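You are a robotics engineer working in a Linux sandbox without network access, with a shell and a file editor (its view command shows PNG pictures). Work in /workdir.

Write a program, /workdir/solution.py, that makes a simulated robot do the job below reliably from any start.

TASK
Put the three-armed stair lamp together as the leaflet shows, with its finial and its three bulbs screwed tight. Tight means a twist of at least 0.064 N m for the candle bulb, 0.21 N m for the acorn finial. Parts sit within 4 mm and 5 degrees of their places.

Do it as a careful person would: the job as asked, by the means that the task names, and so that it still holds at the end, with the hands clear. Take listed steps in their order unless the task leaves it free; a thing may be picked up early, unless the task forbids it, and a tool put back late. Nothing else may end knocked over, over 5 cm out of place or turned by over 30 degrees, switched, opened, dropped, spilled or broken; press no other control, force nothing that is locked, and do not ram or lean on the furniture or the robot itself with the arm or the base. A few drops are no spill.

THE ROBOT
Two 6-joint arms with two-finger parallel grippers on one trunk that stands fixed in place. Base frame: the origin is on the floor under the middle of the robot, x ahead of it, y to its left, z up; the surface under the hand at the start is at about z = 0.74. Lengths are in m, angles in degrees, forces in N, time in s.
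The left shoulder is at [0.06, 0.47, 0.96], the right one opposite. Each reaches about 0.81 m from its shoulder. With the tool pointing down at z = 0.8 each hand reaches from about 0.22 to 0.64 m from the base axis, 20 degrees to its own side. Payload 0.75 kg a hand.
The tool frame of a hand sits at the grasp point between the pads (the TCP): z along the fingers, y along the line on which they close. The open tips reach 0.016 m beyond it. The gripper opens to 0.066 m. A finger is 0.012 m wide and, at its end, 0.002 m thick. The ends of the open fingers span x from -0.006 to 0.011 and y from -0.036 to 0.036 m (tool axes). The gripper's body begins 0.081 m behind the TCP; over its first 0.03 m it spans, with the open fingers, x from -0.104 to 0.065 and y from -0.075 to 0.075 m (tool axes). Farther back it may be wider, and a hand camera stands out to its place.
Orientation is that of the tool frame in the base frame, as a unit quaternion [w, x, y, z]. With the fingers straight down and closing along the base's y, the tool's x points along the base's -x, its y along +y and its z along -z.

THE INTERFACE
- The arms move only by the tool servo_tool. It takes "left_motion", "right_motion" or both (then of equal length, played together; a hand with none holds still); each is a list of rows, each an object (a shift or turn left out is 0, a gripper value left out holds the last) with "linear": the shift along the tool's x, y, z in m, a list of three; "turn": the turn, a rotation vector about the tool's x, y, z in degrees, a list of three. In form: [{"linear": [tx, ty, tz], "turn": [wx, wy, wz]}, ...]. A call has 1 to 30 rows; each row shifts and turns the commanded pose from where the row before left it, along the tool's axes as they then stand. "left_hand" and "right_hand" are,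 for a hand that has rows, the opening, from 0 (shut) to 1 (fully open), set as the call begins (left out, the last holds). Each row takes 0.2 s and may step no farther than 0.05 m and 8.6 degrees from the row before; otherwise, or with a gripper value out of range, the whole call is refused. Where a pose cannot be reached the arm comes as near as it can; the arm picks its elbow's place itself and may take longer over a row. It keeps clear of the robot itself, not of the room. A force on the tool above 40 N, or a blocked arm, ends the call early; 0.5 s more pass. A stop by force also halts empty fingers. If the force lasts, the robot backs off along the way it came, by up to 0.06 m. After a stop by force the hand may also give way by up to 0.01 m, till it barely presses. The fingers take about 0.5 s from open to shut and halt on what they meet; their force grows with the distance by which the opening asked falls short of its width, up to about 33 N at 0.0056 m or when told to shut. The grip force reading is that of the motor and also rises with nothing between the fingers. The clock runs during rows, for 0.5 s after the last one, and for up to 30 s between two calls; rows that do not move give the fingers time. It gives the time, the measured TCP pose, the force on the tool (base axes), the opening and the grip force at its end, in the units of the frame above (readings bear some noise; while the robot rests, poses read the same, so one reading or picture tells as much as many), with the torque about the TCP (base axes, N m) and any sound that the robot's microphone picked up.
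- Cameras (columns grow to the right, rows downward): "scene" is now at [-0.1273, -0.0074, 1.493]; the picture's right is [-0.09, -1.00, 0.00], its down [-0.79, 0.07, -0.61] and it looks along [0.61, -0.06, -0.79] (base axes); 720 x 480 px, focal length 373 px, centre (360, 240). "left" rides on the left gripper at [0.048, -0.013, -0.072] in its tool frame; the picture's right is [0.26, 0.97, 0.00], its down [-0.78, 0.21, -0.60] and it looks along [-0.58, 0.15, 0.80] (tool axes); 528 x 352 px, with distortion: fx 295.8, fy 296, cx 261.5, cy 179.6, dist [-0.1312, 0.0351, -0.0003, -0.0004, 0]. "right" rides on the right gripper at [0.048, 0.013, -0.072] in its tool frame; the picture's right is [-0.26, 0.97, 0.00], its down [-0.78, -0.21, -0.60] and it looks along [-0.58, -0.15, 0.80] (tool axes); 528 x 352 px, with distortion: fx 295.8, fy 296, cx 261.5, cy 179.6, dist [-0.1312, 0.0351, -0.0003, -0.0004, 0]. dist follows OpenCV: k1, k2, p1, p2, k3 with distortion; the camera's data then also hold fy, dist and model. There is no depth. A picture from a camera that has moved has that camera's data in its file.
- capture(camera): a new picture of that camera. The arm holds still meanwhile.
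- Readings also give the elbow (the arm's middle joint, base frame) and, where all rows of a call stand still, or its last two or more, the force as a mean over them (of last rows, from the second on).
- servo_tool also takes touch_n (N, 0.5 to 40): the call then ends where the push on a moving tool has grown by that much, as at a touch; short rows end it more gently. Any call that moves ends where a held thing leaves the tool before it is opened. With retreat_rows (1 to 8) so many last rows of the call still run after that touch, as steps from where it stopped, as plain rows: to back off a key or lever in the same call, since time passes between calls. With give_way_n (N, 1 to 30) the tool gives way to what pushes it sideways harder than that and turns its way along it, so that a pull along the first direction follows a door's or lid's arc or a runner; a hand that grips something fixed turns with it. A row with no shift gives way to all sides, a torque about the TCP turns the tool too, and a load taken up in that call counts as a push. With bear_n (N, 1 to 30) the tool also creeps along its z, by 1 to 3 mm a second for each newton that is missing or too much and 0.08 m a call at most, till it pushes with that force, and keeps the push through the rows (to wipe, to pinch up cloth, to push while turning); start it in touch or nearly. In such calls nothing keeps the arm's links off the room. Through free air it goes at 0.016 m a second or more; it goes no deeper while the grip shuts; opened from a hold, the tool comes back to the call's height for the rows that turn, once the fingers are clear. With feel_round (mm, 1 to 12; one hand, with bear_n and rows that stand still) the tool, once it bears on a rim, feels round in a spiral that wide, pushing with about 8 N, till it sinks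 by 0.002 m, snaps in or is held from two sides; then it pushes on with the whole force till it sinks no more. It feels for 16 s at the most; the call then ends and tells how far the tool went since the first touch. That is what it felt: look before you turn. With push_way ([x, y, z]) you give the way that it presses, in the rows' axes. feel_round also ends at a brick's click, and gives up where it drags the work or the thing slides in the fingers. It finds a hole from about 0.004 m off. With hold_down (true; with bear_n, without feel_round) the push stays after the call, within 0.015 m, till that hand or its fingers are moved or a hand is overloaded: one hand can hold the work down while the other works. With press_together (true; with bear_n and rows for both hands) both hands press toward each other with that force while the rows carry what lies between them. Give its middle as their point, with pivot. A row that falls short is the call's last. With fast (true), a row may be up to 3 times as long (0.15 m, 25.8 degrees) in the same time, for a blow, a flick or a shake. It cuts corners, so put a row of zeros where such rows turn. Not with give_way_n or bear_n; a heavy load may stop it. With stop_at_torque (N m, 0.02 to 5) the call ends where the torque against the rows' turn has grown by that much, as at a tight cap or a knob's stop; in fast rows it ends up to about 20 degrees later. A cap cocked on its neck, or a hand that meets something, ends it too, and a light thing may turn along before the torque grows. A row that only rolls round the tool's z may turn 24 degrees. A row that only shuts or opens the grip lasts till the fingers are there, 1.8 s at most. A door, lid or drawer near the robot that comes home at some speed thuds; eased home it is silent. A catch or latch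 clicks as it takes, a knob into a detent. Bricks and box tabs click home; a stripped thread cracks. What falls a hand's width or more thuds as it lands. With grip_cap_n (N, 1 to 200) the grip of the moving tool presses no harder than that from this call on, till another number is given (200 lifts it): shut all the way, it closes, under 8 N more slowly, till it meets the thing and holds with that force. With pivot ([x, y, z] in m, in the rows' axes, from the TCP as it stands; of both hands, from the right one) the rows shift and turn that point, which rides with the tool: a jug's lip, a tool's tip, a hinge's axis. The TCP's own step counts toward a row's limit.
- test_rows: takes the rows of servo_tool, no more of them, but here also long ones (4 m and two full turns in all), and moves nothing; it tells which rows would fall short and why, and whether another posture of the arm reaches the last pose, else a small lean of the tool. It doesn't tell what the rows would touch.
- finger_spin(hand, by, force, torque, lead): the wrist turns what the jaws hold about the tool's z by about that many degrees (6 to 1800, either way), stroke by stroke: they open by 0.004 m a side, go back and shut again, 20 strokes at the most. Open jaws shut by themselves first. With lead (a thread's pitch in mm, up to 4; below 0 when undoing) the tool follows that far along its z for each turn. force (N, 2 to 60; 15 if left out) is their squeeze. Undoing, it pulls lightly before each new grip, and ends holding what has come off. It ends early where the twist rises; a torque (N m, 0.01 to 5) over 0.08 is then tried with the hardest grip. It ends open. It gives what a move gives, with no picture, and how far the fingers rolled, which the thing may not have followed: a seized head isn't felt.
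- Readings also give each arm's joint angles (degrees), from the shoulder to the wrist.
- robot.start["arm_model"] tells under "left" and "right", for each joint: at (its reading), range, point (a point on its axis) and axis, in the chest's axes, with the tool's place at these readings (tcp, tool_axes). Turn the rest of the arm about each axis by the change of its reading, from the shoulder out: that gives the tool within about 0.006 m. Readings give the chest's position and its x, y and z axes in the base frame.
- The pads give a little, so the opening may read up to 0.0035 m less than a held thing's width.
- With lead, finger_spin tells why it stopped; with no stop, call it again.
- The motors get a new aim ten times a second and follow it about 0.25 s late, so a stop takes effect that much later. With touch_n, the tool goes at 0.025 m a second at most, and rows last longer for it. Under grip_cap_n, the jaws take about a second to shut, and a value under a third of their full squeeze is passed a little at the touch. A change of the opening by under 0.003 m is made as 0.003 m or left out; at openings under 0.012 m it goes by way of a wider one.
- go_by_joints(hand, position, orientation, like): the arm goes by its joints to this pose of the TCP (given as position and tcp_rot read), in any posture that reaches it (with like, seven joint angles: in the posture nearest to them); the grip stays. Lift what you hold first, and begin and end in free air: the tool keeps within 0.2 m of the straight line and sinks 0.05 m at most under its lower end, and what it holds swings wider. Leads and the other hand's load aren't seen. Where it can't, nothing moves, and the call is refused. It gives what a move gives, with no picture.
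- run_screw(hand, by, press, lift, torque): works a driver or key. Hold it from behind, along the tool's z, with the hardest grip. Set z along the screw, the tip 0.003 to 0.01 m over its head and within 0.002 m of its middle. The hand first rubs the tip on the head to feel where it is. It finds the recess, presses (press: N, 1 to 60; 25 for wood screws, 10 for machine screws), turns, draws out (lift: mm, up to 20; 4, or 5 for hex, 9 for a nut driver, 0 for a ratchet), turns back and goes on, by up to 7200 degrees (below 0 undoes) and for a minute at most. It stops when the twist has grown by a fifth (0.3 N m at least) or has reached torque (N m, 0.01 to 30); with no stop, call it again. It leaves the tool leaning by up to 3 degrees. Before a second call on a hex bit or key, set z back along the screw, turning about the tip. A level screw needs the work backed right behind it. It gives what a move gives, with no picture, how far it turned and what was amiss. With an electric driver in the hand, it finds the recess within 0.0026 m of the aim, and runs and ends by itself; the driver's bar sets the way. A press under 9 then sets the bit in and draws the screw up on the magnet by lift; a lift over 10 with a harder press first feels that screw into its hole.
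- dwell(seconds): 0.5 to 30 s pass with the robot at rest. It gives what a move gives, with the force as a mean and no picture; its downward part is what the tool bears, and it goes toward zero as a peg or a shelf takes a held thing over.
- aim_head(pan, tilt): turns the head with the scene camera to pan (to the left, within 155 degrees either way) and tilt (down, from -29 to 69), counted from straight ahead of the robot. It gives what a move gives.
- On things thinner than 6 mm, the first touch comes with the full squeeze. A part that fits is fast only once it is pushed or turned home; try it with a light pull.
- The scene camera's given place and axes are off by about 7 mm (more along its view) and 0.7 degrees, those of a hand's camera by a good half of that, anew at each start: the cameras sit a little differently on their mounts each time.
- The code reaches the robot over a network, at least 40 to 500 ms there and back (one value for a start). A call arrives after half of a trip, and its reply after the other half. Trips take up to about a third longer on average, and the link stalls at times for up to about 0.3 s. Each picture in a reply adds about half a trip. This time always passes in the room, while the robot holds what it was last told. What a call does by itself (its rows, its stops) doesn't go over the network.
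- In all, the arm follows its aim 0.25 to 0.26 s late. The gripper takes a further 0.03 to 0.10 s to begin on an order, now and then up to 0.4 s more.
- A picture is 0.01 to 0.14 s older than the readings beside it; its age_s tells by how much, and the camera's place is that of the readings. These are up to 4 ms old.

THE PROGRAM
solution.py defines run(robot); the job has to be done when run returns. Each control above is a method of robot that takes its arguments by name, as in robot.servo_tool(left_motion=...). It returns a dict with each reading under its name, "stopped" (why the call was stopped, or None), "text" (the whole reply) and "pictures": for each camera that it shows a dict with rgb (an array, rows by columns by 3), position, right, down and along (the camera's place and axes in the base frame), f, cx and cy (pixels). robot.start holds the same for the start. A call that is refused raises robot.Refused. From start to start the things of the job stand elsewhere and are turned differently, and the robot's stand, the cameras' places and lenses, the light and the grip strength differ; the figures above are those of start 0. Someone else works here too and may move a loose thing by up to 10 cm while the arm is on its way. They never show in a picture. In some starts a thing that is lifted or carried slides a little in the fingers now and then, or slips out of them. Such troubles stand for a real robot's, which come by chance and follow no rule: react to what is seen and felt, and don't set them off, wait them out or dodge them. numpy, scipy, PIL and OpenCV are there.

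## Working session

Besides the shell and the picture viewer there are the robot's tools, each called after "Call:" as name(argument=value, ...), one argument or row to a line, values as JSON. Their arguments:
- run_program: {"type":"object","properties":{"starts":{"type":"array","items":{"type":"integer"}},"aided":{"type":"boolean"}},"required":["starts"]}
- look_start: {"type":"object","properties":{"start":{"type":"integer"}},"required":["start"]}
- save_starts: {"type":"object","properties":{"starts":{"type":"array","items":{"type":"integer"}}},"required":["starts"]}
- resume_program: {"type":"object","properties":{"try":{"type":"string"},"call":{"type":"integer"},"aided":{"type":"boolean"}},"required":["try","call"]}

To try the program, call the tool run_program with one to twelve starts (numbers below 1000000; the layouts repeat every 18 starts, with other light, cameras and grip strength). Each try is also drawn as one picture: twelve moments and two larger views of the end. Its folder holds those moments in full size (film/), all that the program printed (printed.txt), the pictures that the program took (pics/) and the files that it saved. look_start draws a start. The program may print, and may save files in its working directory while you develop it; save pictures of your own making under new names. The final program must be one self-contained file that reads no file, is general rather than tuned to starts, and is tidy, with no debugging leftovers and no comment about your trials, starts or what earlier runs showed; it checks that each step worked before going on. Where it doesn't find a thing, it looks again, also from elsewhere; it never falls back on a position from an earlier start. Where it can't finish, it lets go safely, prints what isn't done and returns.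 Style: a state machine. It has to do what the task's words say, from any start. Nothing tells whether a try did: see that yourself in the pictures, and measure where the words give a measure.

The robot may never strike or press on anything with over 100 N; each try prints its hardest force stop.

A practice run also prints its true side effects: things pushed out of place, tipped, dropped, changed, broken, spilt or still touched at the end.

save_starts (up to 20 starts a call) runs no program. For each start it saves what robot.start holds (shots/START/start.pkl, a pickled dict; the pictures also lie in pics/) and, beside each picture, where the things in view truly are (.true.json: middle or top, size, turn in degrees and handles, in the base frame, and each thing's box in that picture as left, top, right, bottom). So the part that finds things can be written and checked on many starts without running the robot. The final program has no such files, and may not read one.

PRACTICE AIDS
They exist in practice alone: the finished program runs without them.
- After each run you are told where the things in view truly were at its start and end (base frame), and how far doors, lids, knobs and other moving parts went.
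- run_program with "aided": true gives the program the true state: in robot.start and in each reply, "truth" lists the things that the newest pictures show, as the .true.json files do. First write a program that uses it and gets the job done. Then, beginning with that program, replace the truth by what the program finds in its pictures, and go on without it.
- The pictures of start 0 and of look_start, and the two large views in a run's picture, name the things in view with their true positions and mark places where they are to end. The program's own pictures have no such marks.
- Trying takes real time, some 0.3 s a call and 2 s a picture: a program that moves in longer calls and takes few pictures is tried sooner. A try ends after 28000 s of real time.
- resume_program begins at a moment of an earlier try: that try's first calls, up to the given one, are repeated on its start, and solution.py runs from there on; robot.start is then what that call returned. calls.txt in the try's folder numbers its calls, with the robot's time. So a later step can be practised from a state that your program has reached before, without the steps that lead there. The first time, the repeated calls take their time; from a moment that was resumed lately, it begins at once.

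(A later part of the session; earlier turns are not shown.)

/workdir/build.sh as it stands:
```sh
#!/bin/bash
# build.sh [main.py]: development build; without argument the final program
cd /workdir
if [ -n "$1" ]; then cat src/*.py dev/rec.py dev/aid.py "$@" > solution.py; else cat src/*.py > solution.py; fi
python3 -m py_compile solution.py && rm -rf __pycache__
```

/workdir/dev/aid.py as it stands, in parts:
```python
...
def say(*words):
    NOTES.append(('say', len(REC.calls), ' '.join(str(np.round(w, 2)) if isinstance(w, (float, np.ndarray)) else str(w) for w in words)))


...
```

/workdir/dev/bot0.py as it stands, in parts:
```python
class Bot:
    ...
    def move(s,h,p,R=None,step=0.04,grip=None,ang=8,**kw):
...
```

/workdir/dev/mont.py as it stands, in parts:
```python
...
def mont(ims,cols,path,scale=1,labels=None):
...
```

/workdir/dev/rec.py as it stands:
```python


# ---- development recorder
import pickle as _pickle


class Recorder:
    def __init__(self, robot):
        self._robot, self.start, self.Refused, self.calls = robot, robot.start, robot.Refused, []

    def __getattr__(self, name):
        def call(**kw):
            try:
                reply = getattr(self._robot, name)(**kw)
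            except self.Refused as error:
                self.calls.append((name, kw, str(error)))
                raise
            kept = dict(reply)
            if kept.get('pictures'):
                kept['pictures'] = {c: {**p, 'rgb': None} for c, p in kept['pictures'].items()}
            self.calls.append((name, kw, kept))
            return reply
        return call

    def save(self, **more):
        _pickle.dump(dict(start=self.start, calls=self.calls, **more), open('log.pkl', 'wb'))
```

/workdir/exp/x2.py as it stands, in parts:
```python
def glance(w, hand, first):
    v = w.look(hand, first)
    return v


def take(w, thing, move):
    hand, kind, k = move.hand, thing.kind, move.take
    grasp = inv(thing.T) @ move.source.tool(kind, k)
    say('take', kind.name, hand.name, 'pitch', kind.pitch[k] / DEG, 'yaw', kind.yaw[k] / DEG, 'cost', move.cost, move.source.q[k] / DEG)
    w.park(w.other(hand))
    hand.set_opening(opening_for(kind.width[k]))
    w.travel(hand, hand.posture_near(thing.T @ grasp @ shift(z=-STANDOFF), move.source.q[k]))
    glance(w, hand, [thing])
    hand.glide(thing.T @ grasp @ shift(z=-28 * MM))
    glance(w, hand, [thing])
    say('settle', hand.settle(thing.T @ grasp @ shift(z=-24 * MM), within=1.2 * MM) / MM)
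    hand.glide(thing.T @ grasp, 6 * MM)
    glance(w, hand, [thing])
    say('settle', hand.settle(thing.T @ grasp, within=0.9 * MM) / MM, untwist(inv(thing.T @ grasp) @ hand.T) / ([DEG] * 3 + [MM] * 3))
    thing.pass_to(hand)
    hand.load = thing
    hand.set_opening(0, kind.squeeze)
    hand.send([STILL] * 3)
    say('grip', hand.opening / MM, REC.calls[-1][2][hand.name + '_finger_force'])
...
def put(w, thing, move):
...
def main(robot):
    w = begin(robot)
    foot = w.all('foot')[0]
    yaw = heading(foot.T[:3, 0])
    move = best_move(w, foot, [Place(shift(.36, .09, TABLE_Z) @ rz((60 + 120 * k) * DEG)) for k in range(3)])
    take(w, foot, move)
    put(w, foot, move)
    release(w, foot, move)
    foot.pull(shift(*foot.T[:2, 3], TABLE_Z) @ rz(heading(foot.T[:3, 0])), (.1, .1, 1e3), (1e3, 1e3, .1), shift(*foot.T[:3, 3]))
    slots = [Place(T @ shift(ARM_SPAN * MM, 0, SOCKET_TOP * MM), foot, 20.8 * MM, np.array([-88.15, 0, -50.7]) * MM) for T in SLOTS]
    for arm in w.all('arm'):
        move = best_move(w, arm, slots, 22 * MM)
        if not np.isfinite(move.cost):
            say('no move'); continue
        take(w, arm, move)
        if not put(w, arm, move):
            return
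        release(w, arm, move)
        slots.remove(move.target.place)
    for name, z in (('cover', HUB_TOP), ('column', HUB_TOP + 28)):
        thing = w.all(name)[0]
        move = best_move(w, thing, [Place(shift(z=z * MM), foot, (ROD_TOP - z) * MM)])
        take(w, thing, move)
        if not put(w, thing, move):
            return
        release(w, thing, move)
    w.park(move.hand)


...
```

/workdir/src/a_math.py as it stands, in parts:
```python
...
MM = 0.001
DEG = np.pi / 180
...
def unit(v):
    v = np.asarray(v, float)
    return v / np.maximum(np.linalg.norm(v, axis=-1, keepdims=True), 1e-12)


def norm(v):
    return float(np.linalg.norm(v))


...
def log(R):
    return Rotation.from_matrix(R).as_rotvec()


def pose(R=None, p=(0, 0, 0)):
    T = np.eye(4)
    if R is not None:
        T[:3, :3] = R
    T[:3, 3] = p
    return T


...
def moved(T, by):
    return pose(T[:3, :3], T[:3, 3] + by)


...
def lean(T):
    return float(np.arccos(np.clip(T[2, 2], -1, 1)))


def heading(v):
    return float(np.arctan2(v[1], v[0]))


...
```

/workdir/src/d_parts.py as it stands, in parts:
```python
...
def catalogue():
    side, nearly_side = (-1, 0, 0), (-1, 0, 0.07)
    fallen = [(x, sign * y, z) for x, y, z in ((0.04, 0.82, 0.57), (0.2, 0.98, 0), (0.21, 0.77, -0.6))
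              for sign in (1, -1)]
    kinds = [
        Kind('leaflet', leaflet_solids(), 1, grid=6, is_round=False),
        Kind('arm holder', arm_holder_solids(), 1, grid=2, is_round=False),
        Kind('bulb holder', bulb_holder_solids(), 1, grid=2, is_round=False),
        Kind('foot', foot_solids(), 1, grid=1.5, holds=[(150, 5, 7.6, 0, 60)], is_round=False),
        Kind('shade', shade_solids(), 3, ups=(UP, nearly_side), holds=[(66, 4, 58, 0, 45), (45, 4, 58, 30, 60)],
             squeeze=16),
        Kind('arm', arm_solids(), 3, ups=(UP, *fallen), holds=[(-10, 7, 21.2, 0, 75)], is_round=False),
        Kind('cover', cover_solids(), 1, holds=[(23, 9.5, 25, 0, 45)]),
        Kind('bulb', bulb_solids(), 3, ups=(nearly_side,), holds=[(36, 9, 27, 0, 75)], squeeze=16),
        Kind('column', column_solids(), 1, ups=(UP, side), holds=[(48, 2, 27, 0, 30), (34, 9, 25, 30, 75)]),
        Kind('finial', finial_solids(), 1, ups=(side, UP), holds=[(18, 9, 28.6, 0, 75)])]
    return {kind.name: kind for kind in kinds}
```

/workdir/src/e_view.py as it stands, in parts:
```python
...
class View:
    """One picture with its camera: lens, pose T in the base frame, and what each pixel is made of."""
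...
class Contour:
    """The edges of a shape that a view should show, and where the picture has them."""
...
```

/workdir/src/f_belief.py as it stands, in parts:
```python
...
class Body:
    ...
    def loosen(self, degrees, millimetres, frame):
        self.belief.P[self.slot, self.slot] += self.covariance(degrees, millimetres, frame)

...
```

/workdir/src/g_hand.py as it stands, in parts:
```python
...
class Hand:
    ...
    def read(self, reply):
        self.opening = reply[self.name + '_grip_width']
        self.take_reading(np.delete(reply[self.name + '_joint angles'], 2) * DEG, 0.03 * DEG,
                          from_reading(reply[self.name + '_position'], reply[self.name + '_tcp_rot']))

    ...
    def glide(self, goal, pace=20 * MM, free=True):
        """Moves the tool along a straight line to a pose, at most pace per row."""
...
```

```bash
cd /workdir && cat > dev/lg.py <<'E'
# lg.py RUN [from [to]] [-f] [-c]: prints notes ; -f fits too ; -c calls too
import sys,pickle,glob,numpy as np
np.set_printoptions(precision=2,suppress=True,linewidth=220)
a=[x for x in sys.argv[1:] if not x.startswith('-')]
d=glob.glob(f'/workdir/runs/*{a[0]}')[-1]; L=pickle.load(open(d+'/log.pkl','rb'))
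lo=int(a[1]) if len(a)>1 else 0; hi=int(a[2]) if len(a)>2 else 10**6
out=[]
S=np.array([np.pi/180]*3+[1e-3]*3)
for n in L['notes']:
    if not lo<=n[1]<=hi: continue
    if n[0]=='say': out.append((n[1],1,f'{n[1]} {n[2]}'))
    elif n[0]=='fit' and '-f' in sys.argv: out.append((n[1],1,f'{n[1]}   fit {n[3]}#{n[2]} s{n[4]:.2f} n{n[5]} {np.round(n[6]/S,1)} sig {np.round(n[7]/S,1)}'))
if '-c' in sys.argv:
    for i,(name,kw,r) in enumerate(L['calls']):
        if not lo<=i+1<=hi: continue
        if isinstance(r,str): s='REFUSED '+r
        elif name=='capture': s=kw['camera']
        else:
            h=kw.get('hand') or ('left' if 'left_motion' in kw else 'right')
            rows=kw.get(h+'_motion',[])
            s=f"{h} rows{len(rows)} {({k:v for k,v in kw.items() if 'motion' not in k and k not in('hand','position','orientation','like')})} t{r['time']:.0f} p{np.array(r[h+'_position'])*1e3} F{np.array(r[h+'_contact_force'])} M{np.array(r[h+'_moment'])} w{r[h+'_grip_width']*1e3:.1f} g{r[h+'_finger_force']:.0f} {r['stopped'] or ''}"
            if name not in('servo_tool','go_by_joints','dwell','aim_head') or 'sound' in r['text'] or '-t' in sys.argv: s+=' | '+r['text'].split('\n')[0][:400]
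        out.append((i+1,0,f'{i+1} > {name} {s}'))
for o in sorted(out,key=lambda o:o[:2]): print(o[2])
E
cat > dev/ov.py <<'E'
# ov.py RUN calls(list expr) [cols] [scale] [-n no overlay]: pictures with believed edges -> tmp/a.png
import sys,pickle,glob,os
sys.path.insert(0,'/workdir/dev'); from mont import mont
for f in sorted(glob.glob('/workdir/src/[a-e]_*.py')): exec(open(f).read())
a=[x for x in sys.argv[1:] if not x.startswith('-')]
d=glob.glob(f'/workdir/runs/*{a[0]}')[-1]; L=pickle.load(open(d+'/log.pkl','rb'))
want=eval(a[1]); cols=int(a[2]) if len(a)>2 else 2; sc=float(a[3]) if len(a)>3 else 1
kinds=catalogue(); looks={n[1]:n for n in L['notes'] if n[0]=='look'}
ims=[];labs=[]
for c in want:
    if c>len(L['calls']) or L['calls'][c-1][0]!='capture': continue
    cam=L['calls'][c-1][1]['camera']; p=dict(L['calls'][c-1][2]['pictures'][cam])
    p['rgb']=cv2.imread(f'{d}/pics/{c:03d}_{cam}.png')[:,:,::-1]
    im=cv2.resize(np.ascontiguousarray(p['rgb']),None,fx=sc,fy=sc,interpolation=cv2.INTER_CUBIC if sc>1 else cv2.INTER_AREA)
    if c in looks and '-n' not in sys.argv:
        n=looks[c]; v=View(p,n[3],np.array([137.,150,124]))
        for i,name,T,o in n[4]:
            ct=Contour(v,kinds[name].shape,T,[(kinds[m].shape,U) for j,m,U,_ in n[4] if j!=i and norm(U[:3,3]-T[:3,3])<.25],spacing=4)
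            col={True:(0,255,0),False:(255,0,0),None:(255,0,255),'-':(0,128,255)}[o]
            for x,y in ct.found: im[min(int((y+.5)*sc),im.shape[0]-1),min(int((x+.5)*sc),im.shape[1]-1)]=col
    if cam!='scene': im=im[::-1,::-1]
    crop=[x for x in sys.argv if x.startswith('-x')]
    if crop: x0,y0,x1,y1=[int(float(t)*sc) for t in crop[0][2:].split(',')]; im=im[y0:y1,x0:x1]
    ims.append(im); labs.append(f'{c} {cam}')
mont(ims,cols,'/workdir/tmp/a.png',1,labs); print(labs)
E
python3 dev/lg.py 009_start1 -c -f | cut -c1-230; ls runs/009_start1/pics
```

```text
1 > go_by_joints left rows0 {} t4 p[ 320.5  447.2 1064.3] F[ 2.2 -0.3  1.6] M[-0.04  0.08 -0.03] w65.9 g0 
2 > go_by_joints right rows0 {} t6 p[ 321.1 -447.9 1064.1] F[2.3 1.  1.9] M[ 0.03  0.08 -0.02] w65.9 g0 
3 > aim_head right rows0 {'pan': 0, 'tilt': 50} t7 p[ 320.7 -447.8 1063.6] F[2.2 0.8 1.5] M[-0.01  0.05  0.02] w65.9 g0 
4 > capture scene
5 > capture scene
5   fit arm holder#1 s0.71 n187 [ -0.6  -0.4  -1.3   0.3 -15.5  -0.3] sig [ 0.6  0.6  1.2 11.3 11.5 10.3]
5   fit foot#3 s0.85 n163 [-0.1 -0.5 -0.3  2.  -2.2 -3.1] sig [0.3 0.3 1.1 5.5 4.4 4.9]
5   fit bulb holder#2 s0.91 n112 [ 0.2 -0.5 -0.1 -1.8 -4.6 -0.2] sig [0.3 0.3 1.1 5.1 3.8 4.1]
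5   fit arm#9 s0.84 n86 [-2.6 -0.6 -0.6  0.5  0.7  0.6] sig [4.  4.  5.  4.3 3.5 3.4]
5   fit arm#7 s0.90 n70 [-0.9  2.1 -0.4 -0.6  1.1 -0.1] sig [4.  4.  5.  4.2 3.4 3.3]
5   fit arm#8 s0.88 n61 [ 0.1  0.6 -0.1  0.  -0.3 -0.6] sig [4.  4.  5.  3.8 3.5 2.9]
5   fit shade#4 s0.92 n68 [ 0.4  0.5 -0.  -2.3 -1.6  2.4] sig [0.2 0.3 1.  4.1 3.3 2.9]
5   fit shade#5 s0.86 n59 [ 0.   0.1 -0.  -1.7 -1.2  2.4] sig [0.2 0.3 1.  4.2 3.2 3. ]
5   fit cover#10 s0.89 n63 [-0.3  0.3 -0.   0.1  0.7 -0.4] sig [0.2 0.2 1.  3.5 3.2 1.9]
5   fit shade#6 s0.92 n47 [ 0.1 -0.2 -0.  -0.6 -1.5 -0. ] sig [0.2 0.2 1.  3.6 3.2 2.3]
5   fit bulb#13 s0.95 n24 [ 0.1  0.3 15.9 -2.6 -0.5 -0.2] sig [ 0.2  0.2 15.   3.4  3.2  1.8]
5   fit bulb#11 s0.55 n26 [  0.1  -0.1 -40.9   3.6  -6.5   0.1] sig [ 0.2  0.2 15.   3.6  3.2  2. ]
5   fit bulb#12 s0.93 n24 [-0.1  0.2  8.9 -0.1 -0.  -0.4] sig [ 0.2  0.2 15.   3.4  3.1  1.8]
5   fit column#14 s0.95 n38 [ 0.3 -0.1  0.  -1.2  1.7  0.3] sig [0.2 0.2 1.  3.6 3.1 2. ]
5   fit finial#15 s0.88 n16 [ 0.   0.  12.  -0.6  0.7 -0.3] sig [ 0.2  0.2 15.   3.3  3.1  1.6]
6 > go_by_joints left rows0 {} t10 p[298.4 299.8 996.2] F[-1.1  2.  -0.6] M[ 0.03  0.06 -0.02] w65.9 g0 
7 > capture left
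7 fingers True [ 0.08  0.01 -0.11 -4.05 -0.73  1.89]
8 > capture left
8   fit arm holder#1 s0.75 n453 [ -4.   -0.1   4.5  -2.  -11.    1. ] sig [ 3.2  3.4  3.3 26.  25.8 18. ]
8   fit arm#9 s0.73 n228 [ 2.1 -3.4  0.4 -1.1  0.6 -0.7] sig [1.6 1.9 1.3 1.8 1.7 2. ]
8   fit arm#7 s0.80 n143 [ 0.4 -1.2  0.  -0.6 -0.8 -0.4] sig [1.4 1.8 1.4 2.1 1.7 2.1]
8   fit cover#10 s0.87 n103 [-0.6 -0.1 -0.1 -0.9  0.5 -0.7] sig [0.3 0.3 1.  1.5 1.2 1.2]
8   fit column#14 s0.87 n87 [ 0.4 -0.2  0.  -0.2  0.  -0.3] sig [0.3 0.3 1.  1.4 1.2 1.2]
8 offset [ 0.61  1.19 -1.06 -3.2   2.27 -3.12]
9 > go_by_joints left rows0 {} t12 p[ 356.8  157.1 1002.2] F[-2.8  2.3 -0.3] M[0.04 0.04 0.05] w65.9 g0 
10 > capture left
10 fingers True [ 0.09  0.03 -0.12 -4.08 -0.72  1.92]
11 > capture left
11   fit arm holder#1 s0.93 n174 [ 0.4 -0.2  0.1 -0.7 -0.1 -0.9] sig [0.3 0.3 0.3 2.5 2.  1.6]
11   fit foot#3 s0.85 n343 [-0.6 -0.4 -0.1  0.5 -1.1 -2.9] sig [0.2 0.2 0.9 1.8 1.3 1.5]
11   fit arm#8 s0.76 n152 [ 0.5 -0.4 -0.6  0.2  0.4  0.7] sig [1.5 2.  1.5 2.  1.4 1.7]
11   fit finial#15 s0.67 n34 [ 0.2  0.3 11.6  0.1  1.8 -0.8] sig [ 0.2  0.2 15.   3.2  3.2  0.9]
11 offset [ 0.47  0.8  -1.   -3.02  2.53 -3.34]
12 > go_by_joints left rows0 {} t14 p[ 323.1  446.8 1065.5] F[ 2.3 -0.3  0.9] M[-0.04 -0.04 -0.03] w65.9 g0 
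13 > go_by_joints right rows0 {} t16 p[ 297.9 -300.3  997. ] F[-1.1 -0.6 -0.2] M[-0.03  0.03  0.05] w65.9 g0 
14 > capture right
14 fingers True [ 0.35  0.2   0.05  3.19 -4.18 -7.65]
15 > capture right
15   fit bulb holder#2 s0.90 n208 [ 4.1 -1.4  1.  -2.9 27.5  4. ] sig [ 3.2  3.5  3.4 26.4 25.7 18. ]
15   fit shade#4 s0.71 n190 [ 0.8  0.4  0.2 -0.2 -1.2  1.1] sig [0.5 0.6 1.1 1.8 1.9 2.4]
15   fit shade#5 s0.86 n149 [ 0.  -0.  -0.1 -1.2  0.8 -0.2] sig [0.4 0.4 1.1 2.1 1.5 2.2]
15   fit bulb#11 s0.65 n59 [ -0.    0.2 -11.6  -8.   -0.   -0.3] sig [0.3 0.4 3.4 2.1 1.5 1.1]
15   fit bulb#13 s0.97 n52 [-0.1  0.1 -0.8  0.3  0.2 -1.4] sig [0.3 0.3 2.1 1.7 1.1 1.5]
15   fit bulb#12 s0.84 n42 [-0.2  0.2  3.   0.6 -0.1 -0.1] sig [0.3 0.3 2.6 1.6 1.4 1.3]
15 offset [ 0.12  1.32 -1.33 -3.07  2.63  1.61]
16 > go_by_joints right rows0 {} t18 p[ 353.  -153.5 1000.5] F[-1.7 -2.4 -1.1] M[-0.06  0.02 -0.05] w65.9 g0 
17 > capture right
17 fingers True [ 0.39  0.2   0.06  3.2  -4.12 -7.65]
18 > capture right
18   fit foot#3 s0.82 n305 [ 0.6 -0.2 -0.1  3.  -1.  -1. ] sig [0.3 0.3 0.5 2.5 2.1 2.2]
18   fit bulb holder#2 s0.94 n173 [-0.1 -1.1  0.1  1.9  0.3  0. ] sig [0.2 0.2 0.3 1.5 1.1 1. ]
18   fit bulb#12 s0.83 n59 [-0.3  0.3 -0.3  0.   0.4 -0.7] sig [0.2 0.2 1.2 1.1 0.9 0.9]
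18 offset [ 0.63  1.14 -1.32 -3.19  2.84  2.25]
19 > go_by_joints right rows0 {} t20 p[ 376.6 -314.9 1045.3] F[3.2 1.2 0.8] M[ 0.   -0.02  0.07] w65.9 g0 
20 > go_by_joints right rows0 {} t21 p[ 320.4 -446.1 1062. ] F[ 2.2 -0.1  1.6] M[ 0.   -0.03  0.03] w65.9 g0 
20 take foot left pitch 15.0 yaw 270.0 cost 0.18 [ 48.44  40.99  60.02  12.09  64.43 -33.68]
21 > servo_tool left rows3 {'left_hand': 0.44848484848484843, 'grip_cap_n': 200} t22 p[ 321.4  447.7 1064.8] F[1.8 0.9 1.6] M[-0.02 -0.03 -0.06] w30.1 g0 
22 > go_by_joints left rows0 {} t24 p[ 436.7  261.8 1041.3] F[-2.   1.2 -1.1] M[0.03 0.04 0.03] w30.1 g0 
23 > go_by_joints left rows0 {} t25 p[417.2  15.8 947.3] F[-3.9  3.4 -0.1] M[ 0.03 -0.03  0.06] w30.1 g0 
24 > capture left
24   fit bulb holder#2 s0.93 n79 [-0.3  0.2 -0.3 -0.4  1.9 -2.6] sig [0.3 0.3 0.4 2.7 2.  2.9]
24   fit bulb#13 s0.87 n68 [-0.  -0.1 -0.3 -0.2  0.8 -0.3] sig [0.2 0.3 0.9 0.9 1.4 1.2]
24   fit bulb#12 s0.60 n46 [ 0.2 -0.1  0.3  0.2 -0.2 -0.7] sig [0.2 0.2 0.8 0.7 1.  1. ]
24   fit finial#15 s0.90 n54 [ 0.   0.   2.8 -0.5 -0.7 -0.1] sig [0.2 0.2 3.3 1.4 1.4 1.1]
24   fit foot#3 s0.83 n303 [-0.3 -0.1 -0.2 -0.4  0.5  0.7] sig [0.2 0.2 0.4 0.7 0.7 0.8]
25 > servo_tool left rows3 {} t27 p[424.5  16.1 928. ] F[-0.4 -1.2  1.1] M[0.05 0.01 0.02] w30.1 g0 
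26 > capture left
26   fit bulb holder#2 s0.94 n47 [-0.3 -0.  -0.1  0.3  0.   0. ] sig [0.2 0.2 0.2 0.8 0.8 0.9]
26   fit bulb#13 s0.77 n76 [ 0.  -0.1  0.2 -0.4  0.2 -0.4] sig [0.2 0.2 0.7 0.6 0.8 0.7]
26   fit bulb#12 s0.58 n47 [ 0.6 -0.4 -0.7 -0.4 -0.8 -0.1] sig [0.2 0.2 0.7 0.6 0.7 0.6]
26   fit finial#15 s0.91 n56 [ 0.1  0.1  0.6 -0.1  0.1  0.1] sig [0.2 0.2 1.5 0.7 0.6 0.7]
26   fit foot#3 s0.82 n349 [-0.4 -0.  -0.1  0.   0.4  0.4] sig [0.1 0.2 0.2 0.4 0.4 0.5]
27 > servo_tool left rows2 {} t28 p[419.8  12.9 923.2] F[ 0.3 -0.4  0.7] M[ 0.02 -0.01 -0.02] w30.1 g0 
27 settle 0.83
28 > servo_tool left rows6 {} t30 p[418.6   6.9 897.2] F[ 0.  -0.8  0.9] M[ 0.06  0.03 -0.07] w30.1 g0 
29 > capture left
29   fit bulb holder#2 s0.90 n97 [-0.2  0.  -0.1  0.3  0.3 -0.4] sig [0.2 0.2 0.2 0.8 0.8 0.9]
29   fit bulb#13 s0.74 n57 [ 0.   0.   0.3  0.2 -0.1 -0.4] sig [0.1 0.2 0.5 0.5 0.7 0.5]
29   fit bulb#12 s0.47 n36 [ 0.3 -0.2  0.1  0.5  0.2 -0.3] sig [0.1 0.2 0.7 0.5 0.7 0.5]
29   fit finial#15 s0.92 n77 [ 0.1  0.2  0.5 -0.  -0.3 -0.4] sig [0.1 0.2 1.1 0.6 0.5 0.6]
29   fit foot#3 s0.81 n418 [-0.5 -0.1 -0.1 -0.1  0.1  0.1] sig [0.1 0.1 0.2 0.3 0.3 0.4]
30 > servo_tool left rows3 {} t32 p[419.7   8.8 898.1] F[-3.8  3.5 -0.7] M[-0.08  0.04  0.01] w30.1 g0 
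31 > servo_tool left rows3 {} t33 p[421.7   7.5 898.6] F[-3.5  3.7  0.5] M[-0.05 -0.04  0.03] w30.1 g0 
31 settle 0.66 [ 0.63  0.76 -0.23 -0.21  0.59  0.31]
32 > servo_tool left rows3 {'left_hand': 0.0, 'grip_cap_n': 200} t35 p[421.2   7.2 898.5] F[-4.1  3.7  1.7] M[ 0.08 -0.19  0.1 ] w7.7 g31 
33 > servo_tool left rows3 {} t36 p[421.2   7.2 898.4] F[-4.1  2.8  1.6] M[ 0.1  -0.22  0.07] w7.7 g31 
33 grip 7.7 31.2
34 > capture left
34   fit shade#4 s0.01 n16 [ 0.  0. -0. -0.  0.  0.] sig [0.2 0.2 1.  0.9 0.8 0.8]
34   fit bulb#13 s0.81 n78 [-0.  -0.3 -0.1 -0.4 -0.  -0.2] sig [0.2 0.2 0.5 0.7 0.7 0.7]
34   fit finial#15 s0.93 n73 [ 0.   0.1  0.4  0.2 -0.1 -0.1] sig [0.1 0.2 0.8 0.6 0.5 0.6]
34   fit foot#3 s0.87 n301 [-0.3 -0.1  0.2  0.  -0.1  0.8] sig [0.7 2.  2.  2.  0.8 0.5]
35 > servo_tool left rows5 {} t38 p[417.7  15.5 902. ] F[ -5.7   6.8 -19.3] M[-0.07 -0.3  -0.01] w8.0 g32 
36 > capture left
36   fit bulb#13 s0.76 n76 [-0.1 -0.3 -0.2 -1.1  0.  -0.2] sig [0.2 0.2 0.5 0.6 0.7 0.7]
36   fit finial#15 s0.91 n80 [ 0.1  0.2  0.4  0.6  0.1 -0.4] sig [0.1 0.2 0.7 0.5 0.5 0.6]
36   fit foot#3 s0.87 n309 [-2.6 -0.9 -4.6  0.5 -2.1 -2.7] sig [0.3 0.2 0.2 0.2 0.3 0.4]
36 in hand [-3.39 -1.58 -4.35  3.5  -8.35 -1.2 ] sag [ 0.08  2.06  2.44 -0.7   0.19 -0.18] 
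36 put foot yaw 270.0 [53.96 20.3  95.75 -4.99 48.19 32.1 ]
37 > go_by_joints left rows0 {} t40 p[367.8  59.5 930.3] F[-2.9  3.8 -0.6] M[ 0.03 -0.06  0.01] w0.0 g24 stopped (left hand): the held thing left the tool; the commanded pose is now the measured one
37 Traceback (most recent call last):
  File "solution.py", line 1614, in dev_run
    main(REC)
    ~~~~^^^^^
  File "solution.py", line 1752, in main
    put(w, foot, move)
    ~~~^^^^^^^^^^^^^^^
  File "solution.py", line 1668, in put
    w.travel(hand, hand.posture_near(goal(place.depth + 28 * MM), move.target.q[k]))
    ~~~~~~~~^^^^^^^^^^^^^^^^^^^^^^^^^^^^^^^^^^^^^^^^^^^^^^^^^^^^^^^^^^^^^^^^^^^^^^^^
  File "solution.py", line 1425, in travel
    hand.jump(before + (stop - before) * (leg + 1) / legs)
    ~~~~~~~~~^^^^^^^^^^^^^^^^^^^^^^^^^^^^^^^^^^^^^^^^^^^^^
  File "solution.py", line 1095, in jump
    raise Trouble(f'the {self.name} arm did not get where it was sent: {reply["stopped"]}')
<run_path>.Trouble: the left arm did not get where it was sent: stopped (left hand): the held thing left the tool; the commanded pose is now the measured one

000_left.json
000_left.png
000_right.json
000_right.png
000_scene.json
000_scene.png
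005_scene.json
005_scene.png
006_scene.json
006_scene.png
008_left.json
008_left.png
009_left.json
009_left.png
011_left.json
011_left.png
012_left.json
012_left.png
016_right.json
016_right.png
017_right.json
017_right.png
019_right.json
019_right.png
020_right.json
020_right.png
028_left.json
028_left.png
030_left.json
030_left.png
033_left.json
033_left.png
040_left.json
040_left.png
042_left.json
042_left.png
```

View /workdir/runs/009_start1/film.png

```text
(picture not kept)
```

```bash
cd /workdir && cat runs/009_start1/calls.txt | cut -c1-200 | sed -n 1,60p; ls runs/009_start1 runs/009_start1/film; python3 - <<'E'
import pickle
L=pickle.load(open('/workdir/runs/009_start1/log.pkl','rb'))
print(L['calls'][34][2]['text']); print(L['calls'][36][2]['text'])
for i in (33,35): print([t for t in L['calls'][i][2]['truth'] if 'foot' in t['name']])
E
```

```text
1 4.3 s go_by_joints
2 5.8 s go_by_joints
3 7.0 s aim_head
4 7.1 s capture
5 8.3 s capture
6 10.2 s go_by_joints
7 10.3 s capture
8 10.6 s capture
9 12.1 s go_by_joints
10 12.2 s capture
11 12.5 s capture
12 14.3 s go_by_joints
13 15.8 s go_by_joints
14 15.9 s capture
15 16.2 s capture
16 17.8 s go_by_joints
17 17.9 s capture
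18 18.1 s capture
19 19.6 s go_by_joints
20 20.8 s go_by_joints
21 22.5 s servo_tool
22 24.0 s go_by_joints
23 25.4 s go_by_joints
24 25.5 s capture
25 27.0 s servo_tool
26 27.1 s capture
27 28.4 s servo_tool
28 30.3 s servo_tool
29 30.4 s capture
30 31.9 s servo_tool
31 33.2 s servo_tool
32 34.6 s servo_tool
33 35.8 s servo_tool
34 36.0 s capture
35 37.8 s servo_tool
36 38.0 s capture
37 40.0 s go_by_joints
runs/009_start1:
calls.txt
film
film.png
log.pkl
pics
printed.txt
solution.py

runs/009_start1/film:
00_0s.png
01_6s.png
02_7s.png
03_7s.png
04_8s.png
05_14s.png
06_20s.png
07_25s.png
08_30s.png
09_30s.png
10_36s.png
11_40s.png
time: 37.8
left_position: [0.4177, 0.0155, 0.902]
left_tcp_rot: [0.08, 0.63, 0.765, -0.108]
left_contact_force: [-5.7, 6.8, -19.3]
left_moment: [-0.07, -0.3, -0.01]
left_grip_width: 0.008
left_finger_force: 31.6
left_joint angles: [48.1, 41.6, 0.0, 58.1, 11.5, 69.7, -33.8]
left_elbow: [0.223, 0.2892, 1.1449]
right_position: [0.3178, -0.4473, 1.0611]
right_tcp_rot: [0.089, -0.045, 0.995, 0.005]
right_contact_force: [1.9, 0.4, 0.8]
right_moment: [0.01, 0.0, 0.0]
right_grip_width: 0.0659
right_finger_force: 0.0
right_joint angles: [5.0, -25.7, 0.0, 115.4, 0.1, 80.2, -0.3]
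right_elbow: [-0.016, -0.4768, 1.2561]
left joints allow a turn about the tool's z of: [140.0, -200.0]
chest position: [0.0005, -0.0, 0.96]
chest axes: [[1.0, 0.0, -0.0002], [0.0, 1.0, 0.0], [0.0002, 0.0, 1.0]]
head pan, tilt: [0.1, 49.9]
time: 40.0
left_position: [0.3678, 0.0595, 0.9303]
left_tcp_rot: [0.089, 0.259, 0.958, -0.084]
left_contact_force: [-2.9, 3.8, -0.6]
left_moment: [0.03, -0.06, 0.01]
left_grip_width: 0.0
left_finger_force: 24.1
left_joint angles: [52.6, 24.2, 0.0, 82.4, 1.7, 59.4, 21.6]
left_elbow: [0.168, 0.329, 1.209]
right_position: [0.3177, -0.4473, 1.061]
right_tcp_rot: [0.089, -0.044, 0.995, 0.005]
right_contact_force: [-0.6, -0.5, -0.9]
right_moment: [-0.01, 0.02, -0.01]
right_grip_width: 0.0659
right_finger_force: 0.1
right_joint angles: [5.0, -25.7, 0.0, 115.4, 0.1, 80.2, -0.2]
right_elbow: [-0.016, -0.4768, 1.2561]
chest position: [0.0003, -0.0, 0.96]
chest axes: [[1.0, 0.0, 0.0], [0.0, 1.0, 0.0], [0.0, 0.0, 1.0]]
head pan, tilt: [0.1, 49.9]
stopped (left hand): the held thing left the tool; the commanded pose is now the measured one
[{'name': 'lamp foot', 'centre': [0.422, 0.01, 0.834], 'size': [0.14, 0.14, 0.188], 'yaw': -83.0, 'tilt': 0, 'foot_top_z': [0.74, 0.928]}]
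[{'name': 'lamp foot', 'centre': [0.419, 0.019, 0.834], 'size': [0.14, 0.14, 0.188], 'yaw': -88.0, 'tilt': 0, 'foot_top_z': [0.74, 0.929]}]
```

```bash
cd /workdir
python3 - <<'E'
import re
s=open('dev/ov.py').read()
s=s.replace("ims=[];labs=[]","ims=[];labs=[]\nfiles=dict(zip([i+1 for i,c in enumerate(L['calls']) if c[0]=='capture'],[f for f in sorted(glob.glob(d+'/pics/*.png'),key=lambda f:int(os.path.basename(f).split('_')[0])) if not os.path.basename(f).startswith('000')]))")
s=s.replace("f'{d}/pics/{c:03d}_{cam}.png'","files[c]")
open('dev/ov.py','w').write(s)
s=open('src/d_parts.py').read()
s=s.replace("holds=[(150, 5, 7.6, 0, 60)]","holds=[(104, 8, 7.6, 30, 60)]")
open('src/d_parts.py','w').write(s)
s=open('exp/x2.py').read()
s=s.replace("def take(w, thing, move):","def take(w, thing, move, lift=True):")
s=s.replace("""    glance(w, hand, [thing])
    hand.glide(moved(hand.T, (move.source.place.depth""","""    glance(w, hand, [thing])
    if not lift:
        return
    hand.glide(moved(hand.T, (move.source.place.depth""")
s=s.replace("""    take(w, foot, move)
    put(w, foot, move)
""","""    take(w, foot, move, False)
    hand = move.hand
    sag, z = hand.sag, hand.T[2, 3]
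    for _ in range(12):
        way = (move.target.place.T[:3, 3] - foot.T[:3, 3]) * (1, 1, 0)
        if norm(way) < 6 * MM:
            break
        T = moved(hand.T, unit(way) * min(norm(way), 20 * MM))
        T[2, 3] = z + 1 * MM
        hand.glide(T, 4 * MM)
        foot.loosen(2, 1, pose(None, hand.T[:3, 3]))
        glance(w, hand, [foot])
        say('drag', foot.T[:3, 3] / MM, lean(foot.T) / DEG, heading(foot.T[:3, 0]) / DEG, REC.calls[-2][2][hand.name + '_contact_force'], hand.sag / DEG, [(t['centre'], t['yaw'], t['tilt']) for t in REC.calls[-1][2]['truth'] if 'foot' in t['name']])
    hand.sag = sag
""")
open('exp/x2.py','w').write(s)
E
./build.sh exp/x2.py && python3 dev/mock.py 1 | cut -c1-200 | head -30
```

```text
7 fingers False [ 0.  0.  0.  0. -0.  0.]
8 offset [0. 0. 0. 0. 0. 0.]
10 fingers False [ 0.  0.  0.  0. -0.  0.]
11 offset [0. 0. 0. 0. 0. 0.]
15 fingers False [ 0.  0.  0.  0. -0.  0.]
16 offset [0. 0. 0. 0. 0. 0.]
18 fingers False [ 0.  0.  0.  0. -0.  0.]
19 offset [0. 0. 0. 0. 0. 0.]
21 take foot right pitch 30.0 yaw 30.0 cost 0.68 [ 56.22  38.57  77.85 -16.3   36.1   30.16]
30 settle 0.15
32 settle 0.15 [ 0.04  0.08  0.    0.17 -0.14  0.35]
34 grip 25.0 0.0
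37 drag [410.04  25.46 740.64] 0.07 6.91 [0.1, -0.3, 0.5] [-0.    0.9   0.5   0.03  0.09 -0.05] [([0.422, 0.01, 0.834], -83.0, 0)]
39 drag [397.85  40.96 740.58] 0.16 6.88 [0.1, -0.3, 0.5] [ 0.    0.89  0.52 -0.02  0.09  0.01] [([0.422, 0.01, 0.834], -83.0, 0)]
41 drag [385.63  56.58 740.61] 0.25 6.87 [0.1, -0.3, 0.5] [ 0.    0.9   0.5  -0.01  0.11  0.  ] [([0.422, 0.01, 0.834], -83.0, 0)]
43 drag [373.49  72.26 740.56] 0.33 6.87 [0.1, -0.3, 0.5] [-0.01  0.89  0.52  0.03  0.08 -0.02] [([0.422, 0.01, 0.834], -83.0, 0)]
45 drag [361.49  87.93 740.61] 0.41 6.86 [0.1, -0.3, 0.5] [ 0.    0.91  0.48 -0.01  0.12 -0.01] [([0.422, 0.01, 0.834], -83.0, 0)]
50 released [-0.94 -2.28  0.73] [ -0.22   0.32 -53.15] []
50 take arm left pitch 0.0 yaw 180.0 cost 0.08 [ 2.15 30.56 98.28  0.65 52.43 95.07]
62 settle 0.36
64 settle 0.36 [ 0.11 -0.06 -0.07 -0.35  0.05 -0.47]
66 grip 25.0 0.0
69 in hand [-0.12 -0.06 -0.07  0.35  0.02 -0.48] sag [-0.02  0.9   0.5   0.03  0.11 -0.05] 
69 put arm yaw 180.0 [ 51.22  15.39 111.35   0.    53.26  -1.91]
77 aligned [-0.35 -0.07 24.3 ] 0.1 calls 2
78 probed [ 0.39  0.06 15.24] depth 20.8 [0.1, -0.1, -0.1]
79 seen [-0.01  0.01 15.8 ]
80 down [0.36 0.05 7.41] [0.1, -0.1, -0.1]
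81 seat [-0.03 -0.08 -1.98] [0.1, -0.1, -0.1]
82 seat [ 0.03  0.07 -4.96] [0.1, -0.1, -0.1]
```

Call:
run_program(
  starts=[1],
  aided=true,
)

```text
start 1: the program ran to its end; ended at 172 s after 152 calls; force stops 0; side effects: lamp arm0 is still touched; picture: runs/010_start1/film.png
truly, at the start (base frame, m): lamp foot middle [0.422, 0.01, 0.834], turned -83.0 degrees; lamp arm middle [0.49, 0.486, 0.771], turned -86.0 degrees; fluted shade middle [0.323, -0.254, 0.78], turned 109.0 degrees; lamp arm middle [0.608, 0.325, 0.771], turned -104.0 degrees; fluted shade middle [0.424, -0.478, 0.78], turned -167.0 degrees; lamp arm middle [0.342, 0.342, 0.771], turned -9.0 degrees; fluted shade middle [0.646, -0.287, 0.78], turned 163.0 degrees; hub cover middle [0.331, 0.211, 0.754], turned 173.0 degrees; turned column middle [0.385, 0.465, 0.77], turned 95.0 degrees; candle bulb middle [0.341, -0.346, 0.753], turned -113.0 degrees; candle bulb middle [0.506, -0.178, 0.753], turned -121.0 degrees; candle bulb middle [0.324, -0.134, 0.753], turned -10.0 degrees; acorn finial middle [0.544, 0.053, 0.754], turned 158.0 degrees; bulb holder middle [0.44, -0.25, 0.75], turned -90.0 degrees; arm holder middle [0.462, 0.297, 0.757], turned -89.0 degrees; leaflet middle [0.704, 0.03, 0.873], turned -90.0 degrees
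truly, at the end (base frame, m): lamp foot middle [0.362, 0.089, 0.834], turned -88.0 degrees; lamp arm middle [0.323, 0.153, 0.857], turned 122.0 degrees; fluted shade middle [0.323, -0.254, 0.78], turned 109.0 degrees; lamp arm middle [0.608, 0.325, 0.771], turned -104.0 degrees; fluted shade middle [0.424, -0.478, 0.78], turned -167.0 degrees; lamp arm middle [0.342, 0.342, 0.771], turned -9.0 degrees; fluted shade middle [0.646, -0.287, 0.78], turned 163.0 degrees; hub cover middle [0.331, 0.211, 0.754], turned 173.0 degrees; turned column middle [0.385, 0.465, 0.77], turned 95.0 degrees; candle bulb middle [0.341, -0.346, 0.753], turned -113.0 degrees; candle bulb middle [0.506, -0.178, 0.753], turned -121.0 degrees; candle bulb middle [0.324, -0.134, 0.753], turned -10.0 degrees; acorn finial middle [0.544, 0.053, 0.754], turned 158.0 degrees; arm holder middle [0.462, 0.297, 0.757], turned -89.0 degrees; bulb holder middle [0.44, -0.25, 0.75], turned -90.0 degrees; leaflet middle [0.704, 0.03, 0.873], turned -90.0 degrees
```

```bash
cd /workdir && python3 dev/lg.py 010_start1 20 | cut -c1-230
```

```text
20 take foot right pitch 30.0 yaw 15.0 cost 0.68 [ 58.47  39.7   74.92 -22.77  40.98  50.28]
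30 settle 0.73
32 settle 0.49 [-0.12 -0.07  0.14  0.3   0.39  1.11]
34 grip 7.7 31.4
37 drag [422.88  11.92 739.98] 0.12 7.16 [-3.5, -12.3, 4.6] [-1.42  0.76  1.19 -0.15  0.72  0.16] [([0.423, 0.012, 0.834], -83.0, 0)]
39 drag [423.06  19.04 740.24] 0.14 8.3 [0.2, -11.0, 0.5] [-2.73  1.05  0.8  -0.43  0.94  0.32] [([0.423, 0.019, 0.834], -82.0, 0)]
41 drag [415.79  30.89 740.27] 0.19 7.58 [2.1, -12.0, 1.0] [-3.    1.2   0.7  -0.58  0.7   0.24] [([0.416, 0.031, 0.834], -83.0, 0)]
43 drag [406.85  41.08 740.29] 0.17 7.32 [3.5, -11.3, -2.1] [-3.    1.06  1.09 -0.62  0.58  0.24] [([0.407, 0.041, 0.834], -83.0, 0)]
45 drag [392.67  56.65 740.22] 0.2 5.13 [1.8, -11.2, -0.8] [-2.86  1.32  0.68 -0.61  0.86  0.27] [([0.393, 0.057, 0.834], -85.0, 0)]
47 drag [381.84  69.66 740.22] 0.17 3.72 [2.5, -11.3, -0.7] [-3.    1.49  0.43 -0.64  0.96  0.42] [([0.382, 0.07, 0.834], -86.0, 0)]
49 drag [369.25  81.99 740.34] 0.17 2.8 [2.9, -11.1, -0.4] [-3.    1.28  0.89 -0.26  0.42  0.36] [([0.37, 0.082, 0.834], -87.0, 0)]
51 drag [361.49  89.09 740.31] 0.15 1.95 [2.5, -10.9, -0.3] [-3.    1.46  0.65 -0.38  0.67  0.21] [([0.362, 0.089, 0.834], -88.0, 0)]
56 released [ 0.16 -1.71 -0.31] [  0.31   0.01 -58.06] [('lamp foot', [0.362, 0.089, 0.834], -88.0, 0)]
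56 take arm left pitch 0.0 yaw 180.0 cost 0.09 [  1.62  29.15 100.52   2.96  48.8   99.46]
68 settle 0.9
71 settle 0.8 [-0.75 -0.26  0.03 -0.4   0.69 -0.15]
73 grip 20.5 31.3
76 in hand [ 1.45 -0.35 -0.14  0.25 -0.43  0.44] sag [ 0.    1.63  0.58  0.27  0.06 -0.2 ] 
76 put arm yaw 180.0 [ 49.31  14.39 112.71   2.95  50.5   -5.1 ]
89 aligned [ 0.05  0.1  23.82] 1.0 calls 7
90 probed [-1.08 -0.06 17.99] depth 20.8 [-0.8, -0.2, 1.1]
91 seen [-2.45 -0.08 21.36]
100 aligned [ 0.04 -0.36 23.74] 0.57 calls 6
101 probed [-3.58 -0.43 18.92] depth 20.8 [0.8, 0.3, 1.2]
102 seen [-4.51 -0.61 21.44]
114 aligned [ 0.27  0.22 24.1 ] 0.53 calls 9
115 probed [-4.28 -0.59 18.47] depth 20.8 [-0.1, 0.1, 1.8]
116 seen [-5.24 -0.49 21.5 ]
122 aligned [ 0.05 -0.05 23.64] 0.75 calls 3
123 probed [ 1.69 -0.25 14.89] depth 20.8 [-0.9, 1.8, 1.3]
124 seen [-0.26 -0.5  20.  ]
136 aligned [ 0.04  0.31 23.6 ] 0.35 calls 9
137 probed [-1.49 -0.21 18.16] depth 20.8 [-0.5, 0.7, 1.9]
138 seen [-2.92 -0.31 21.33]
148 aligned [-0.31 -0.08 23.97] 0.17 calls 7
149 probed [-1.51 -0.88 18.27] depth 20.8 [-0.2, -0.7, 1.3]
150 seen [-2.72 -0.73 21.29]
```

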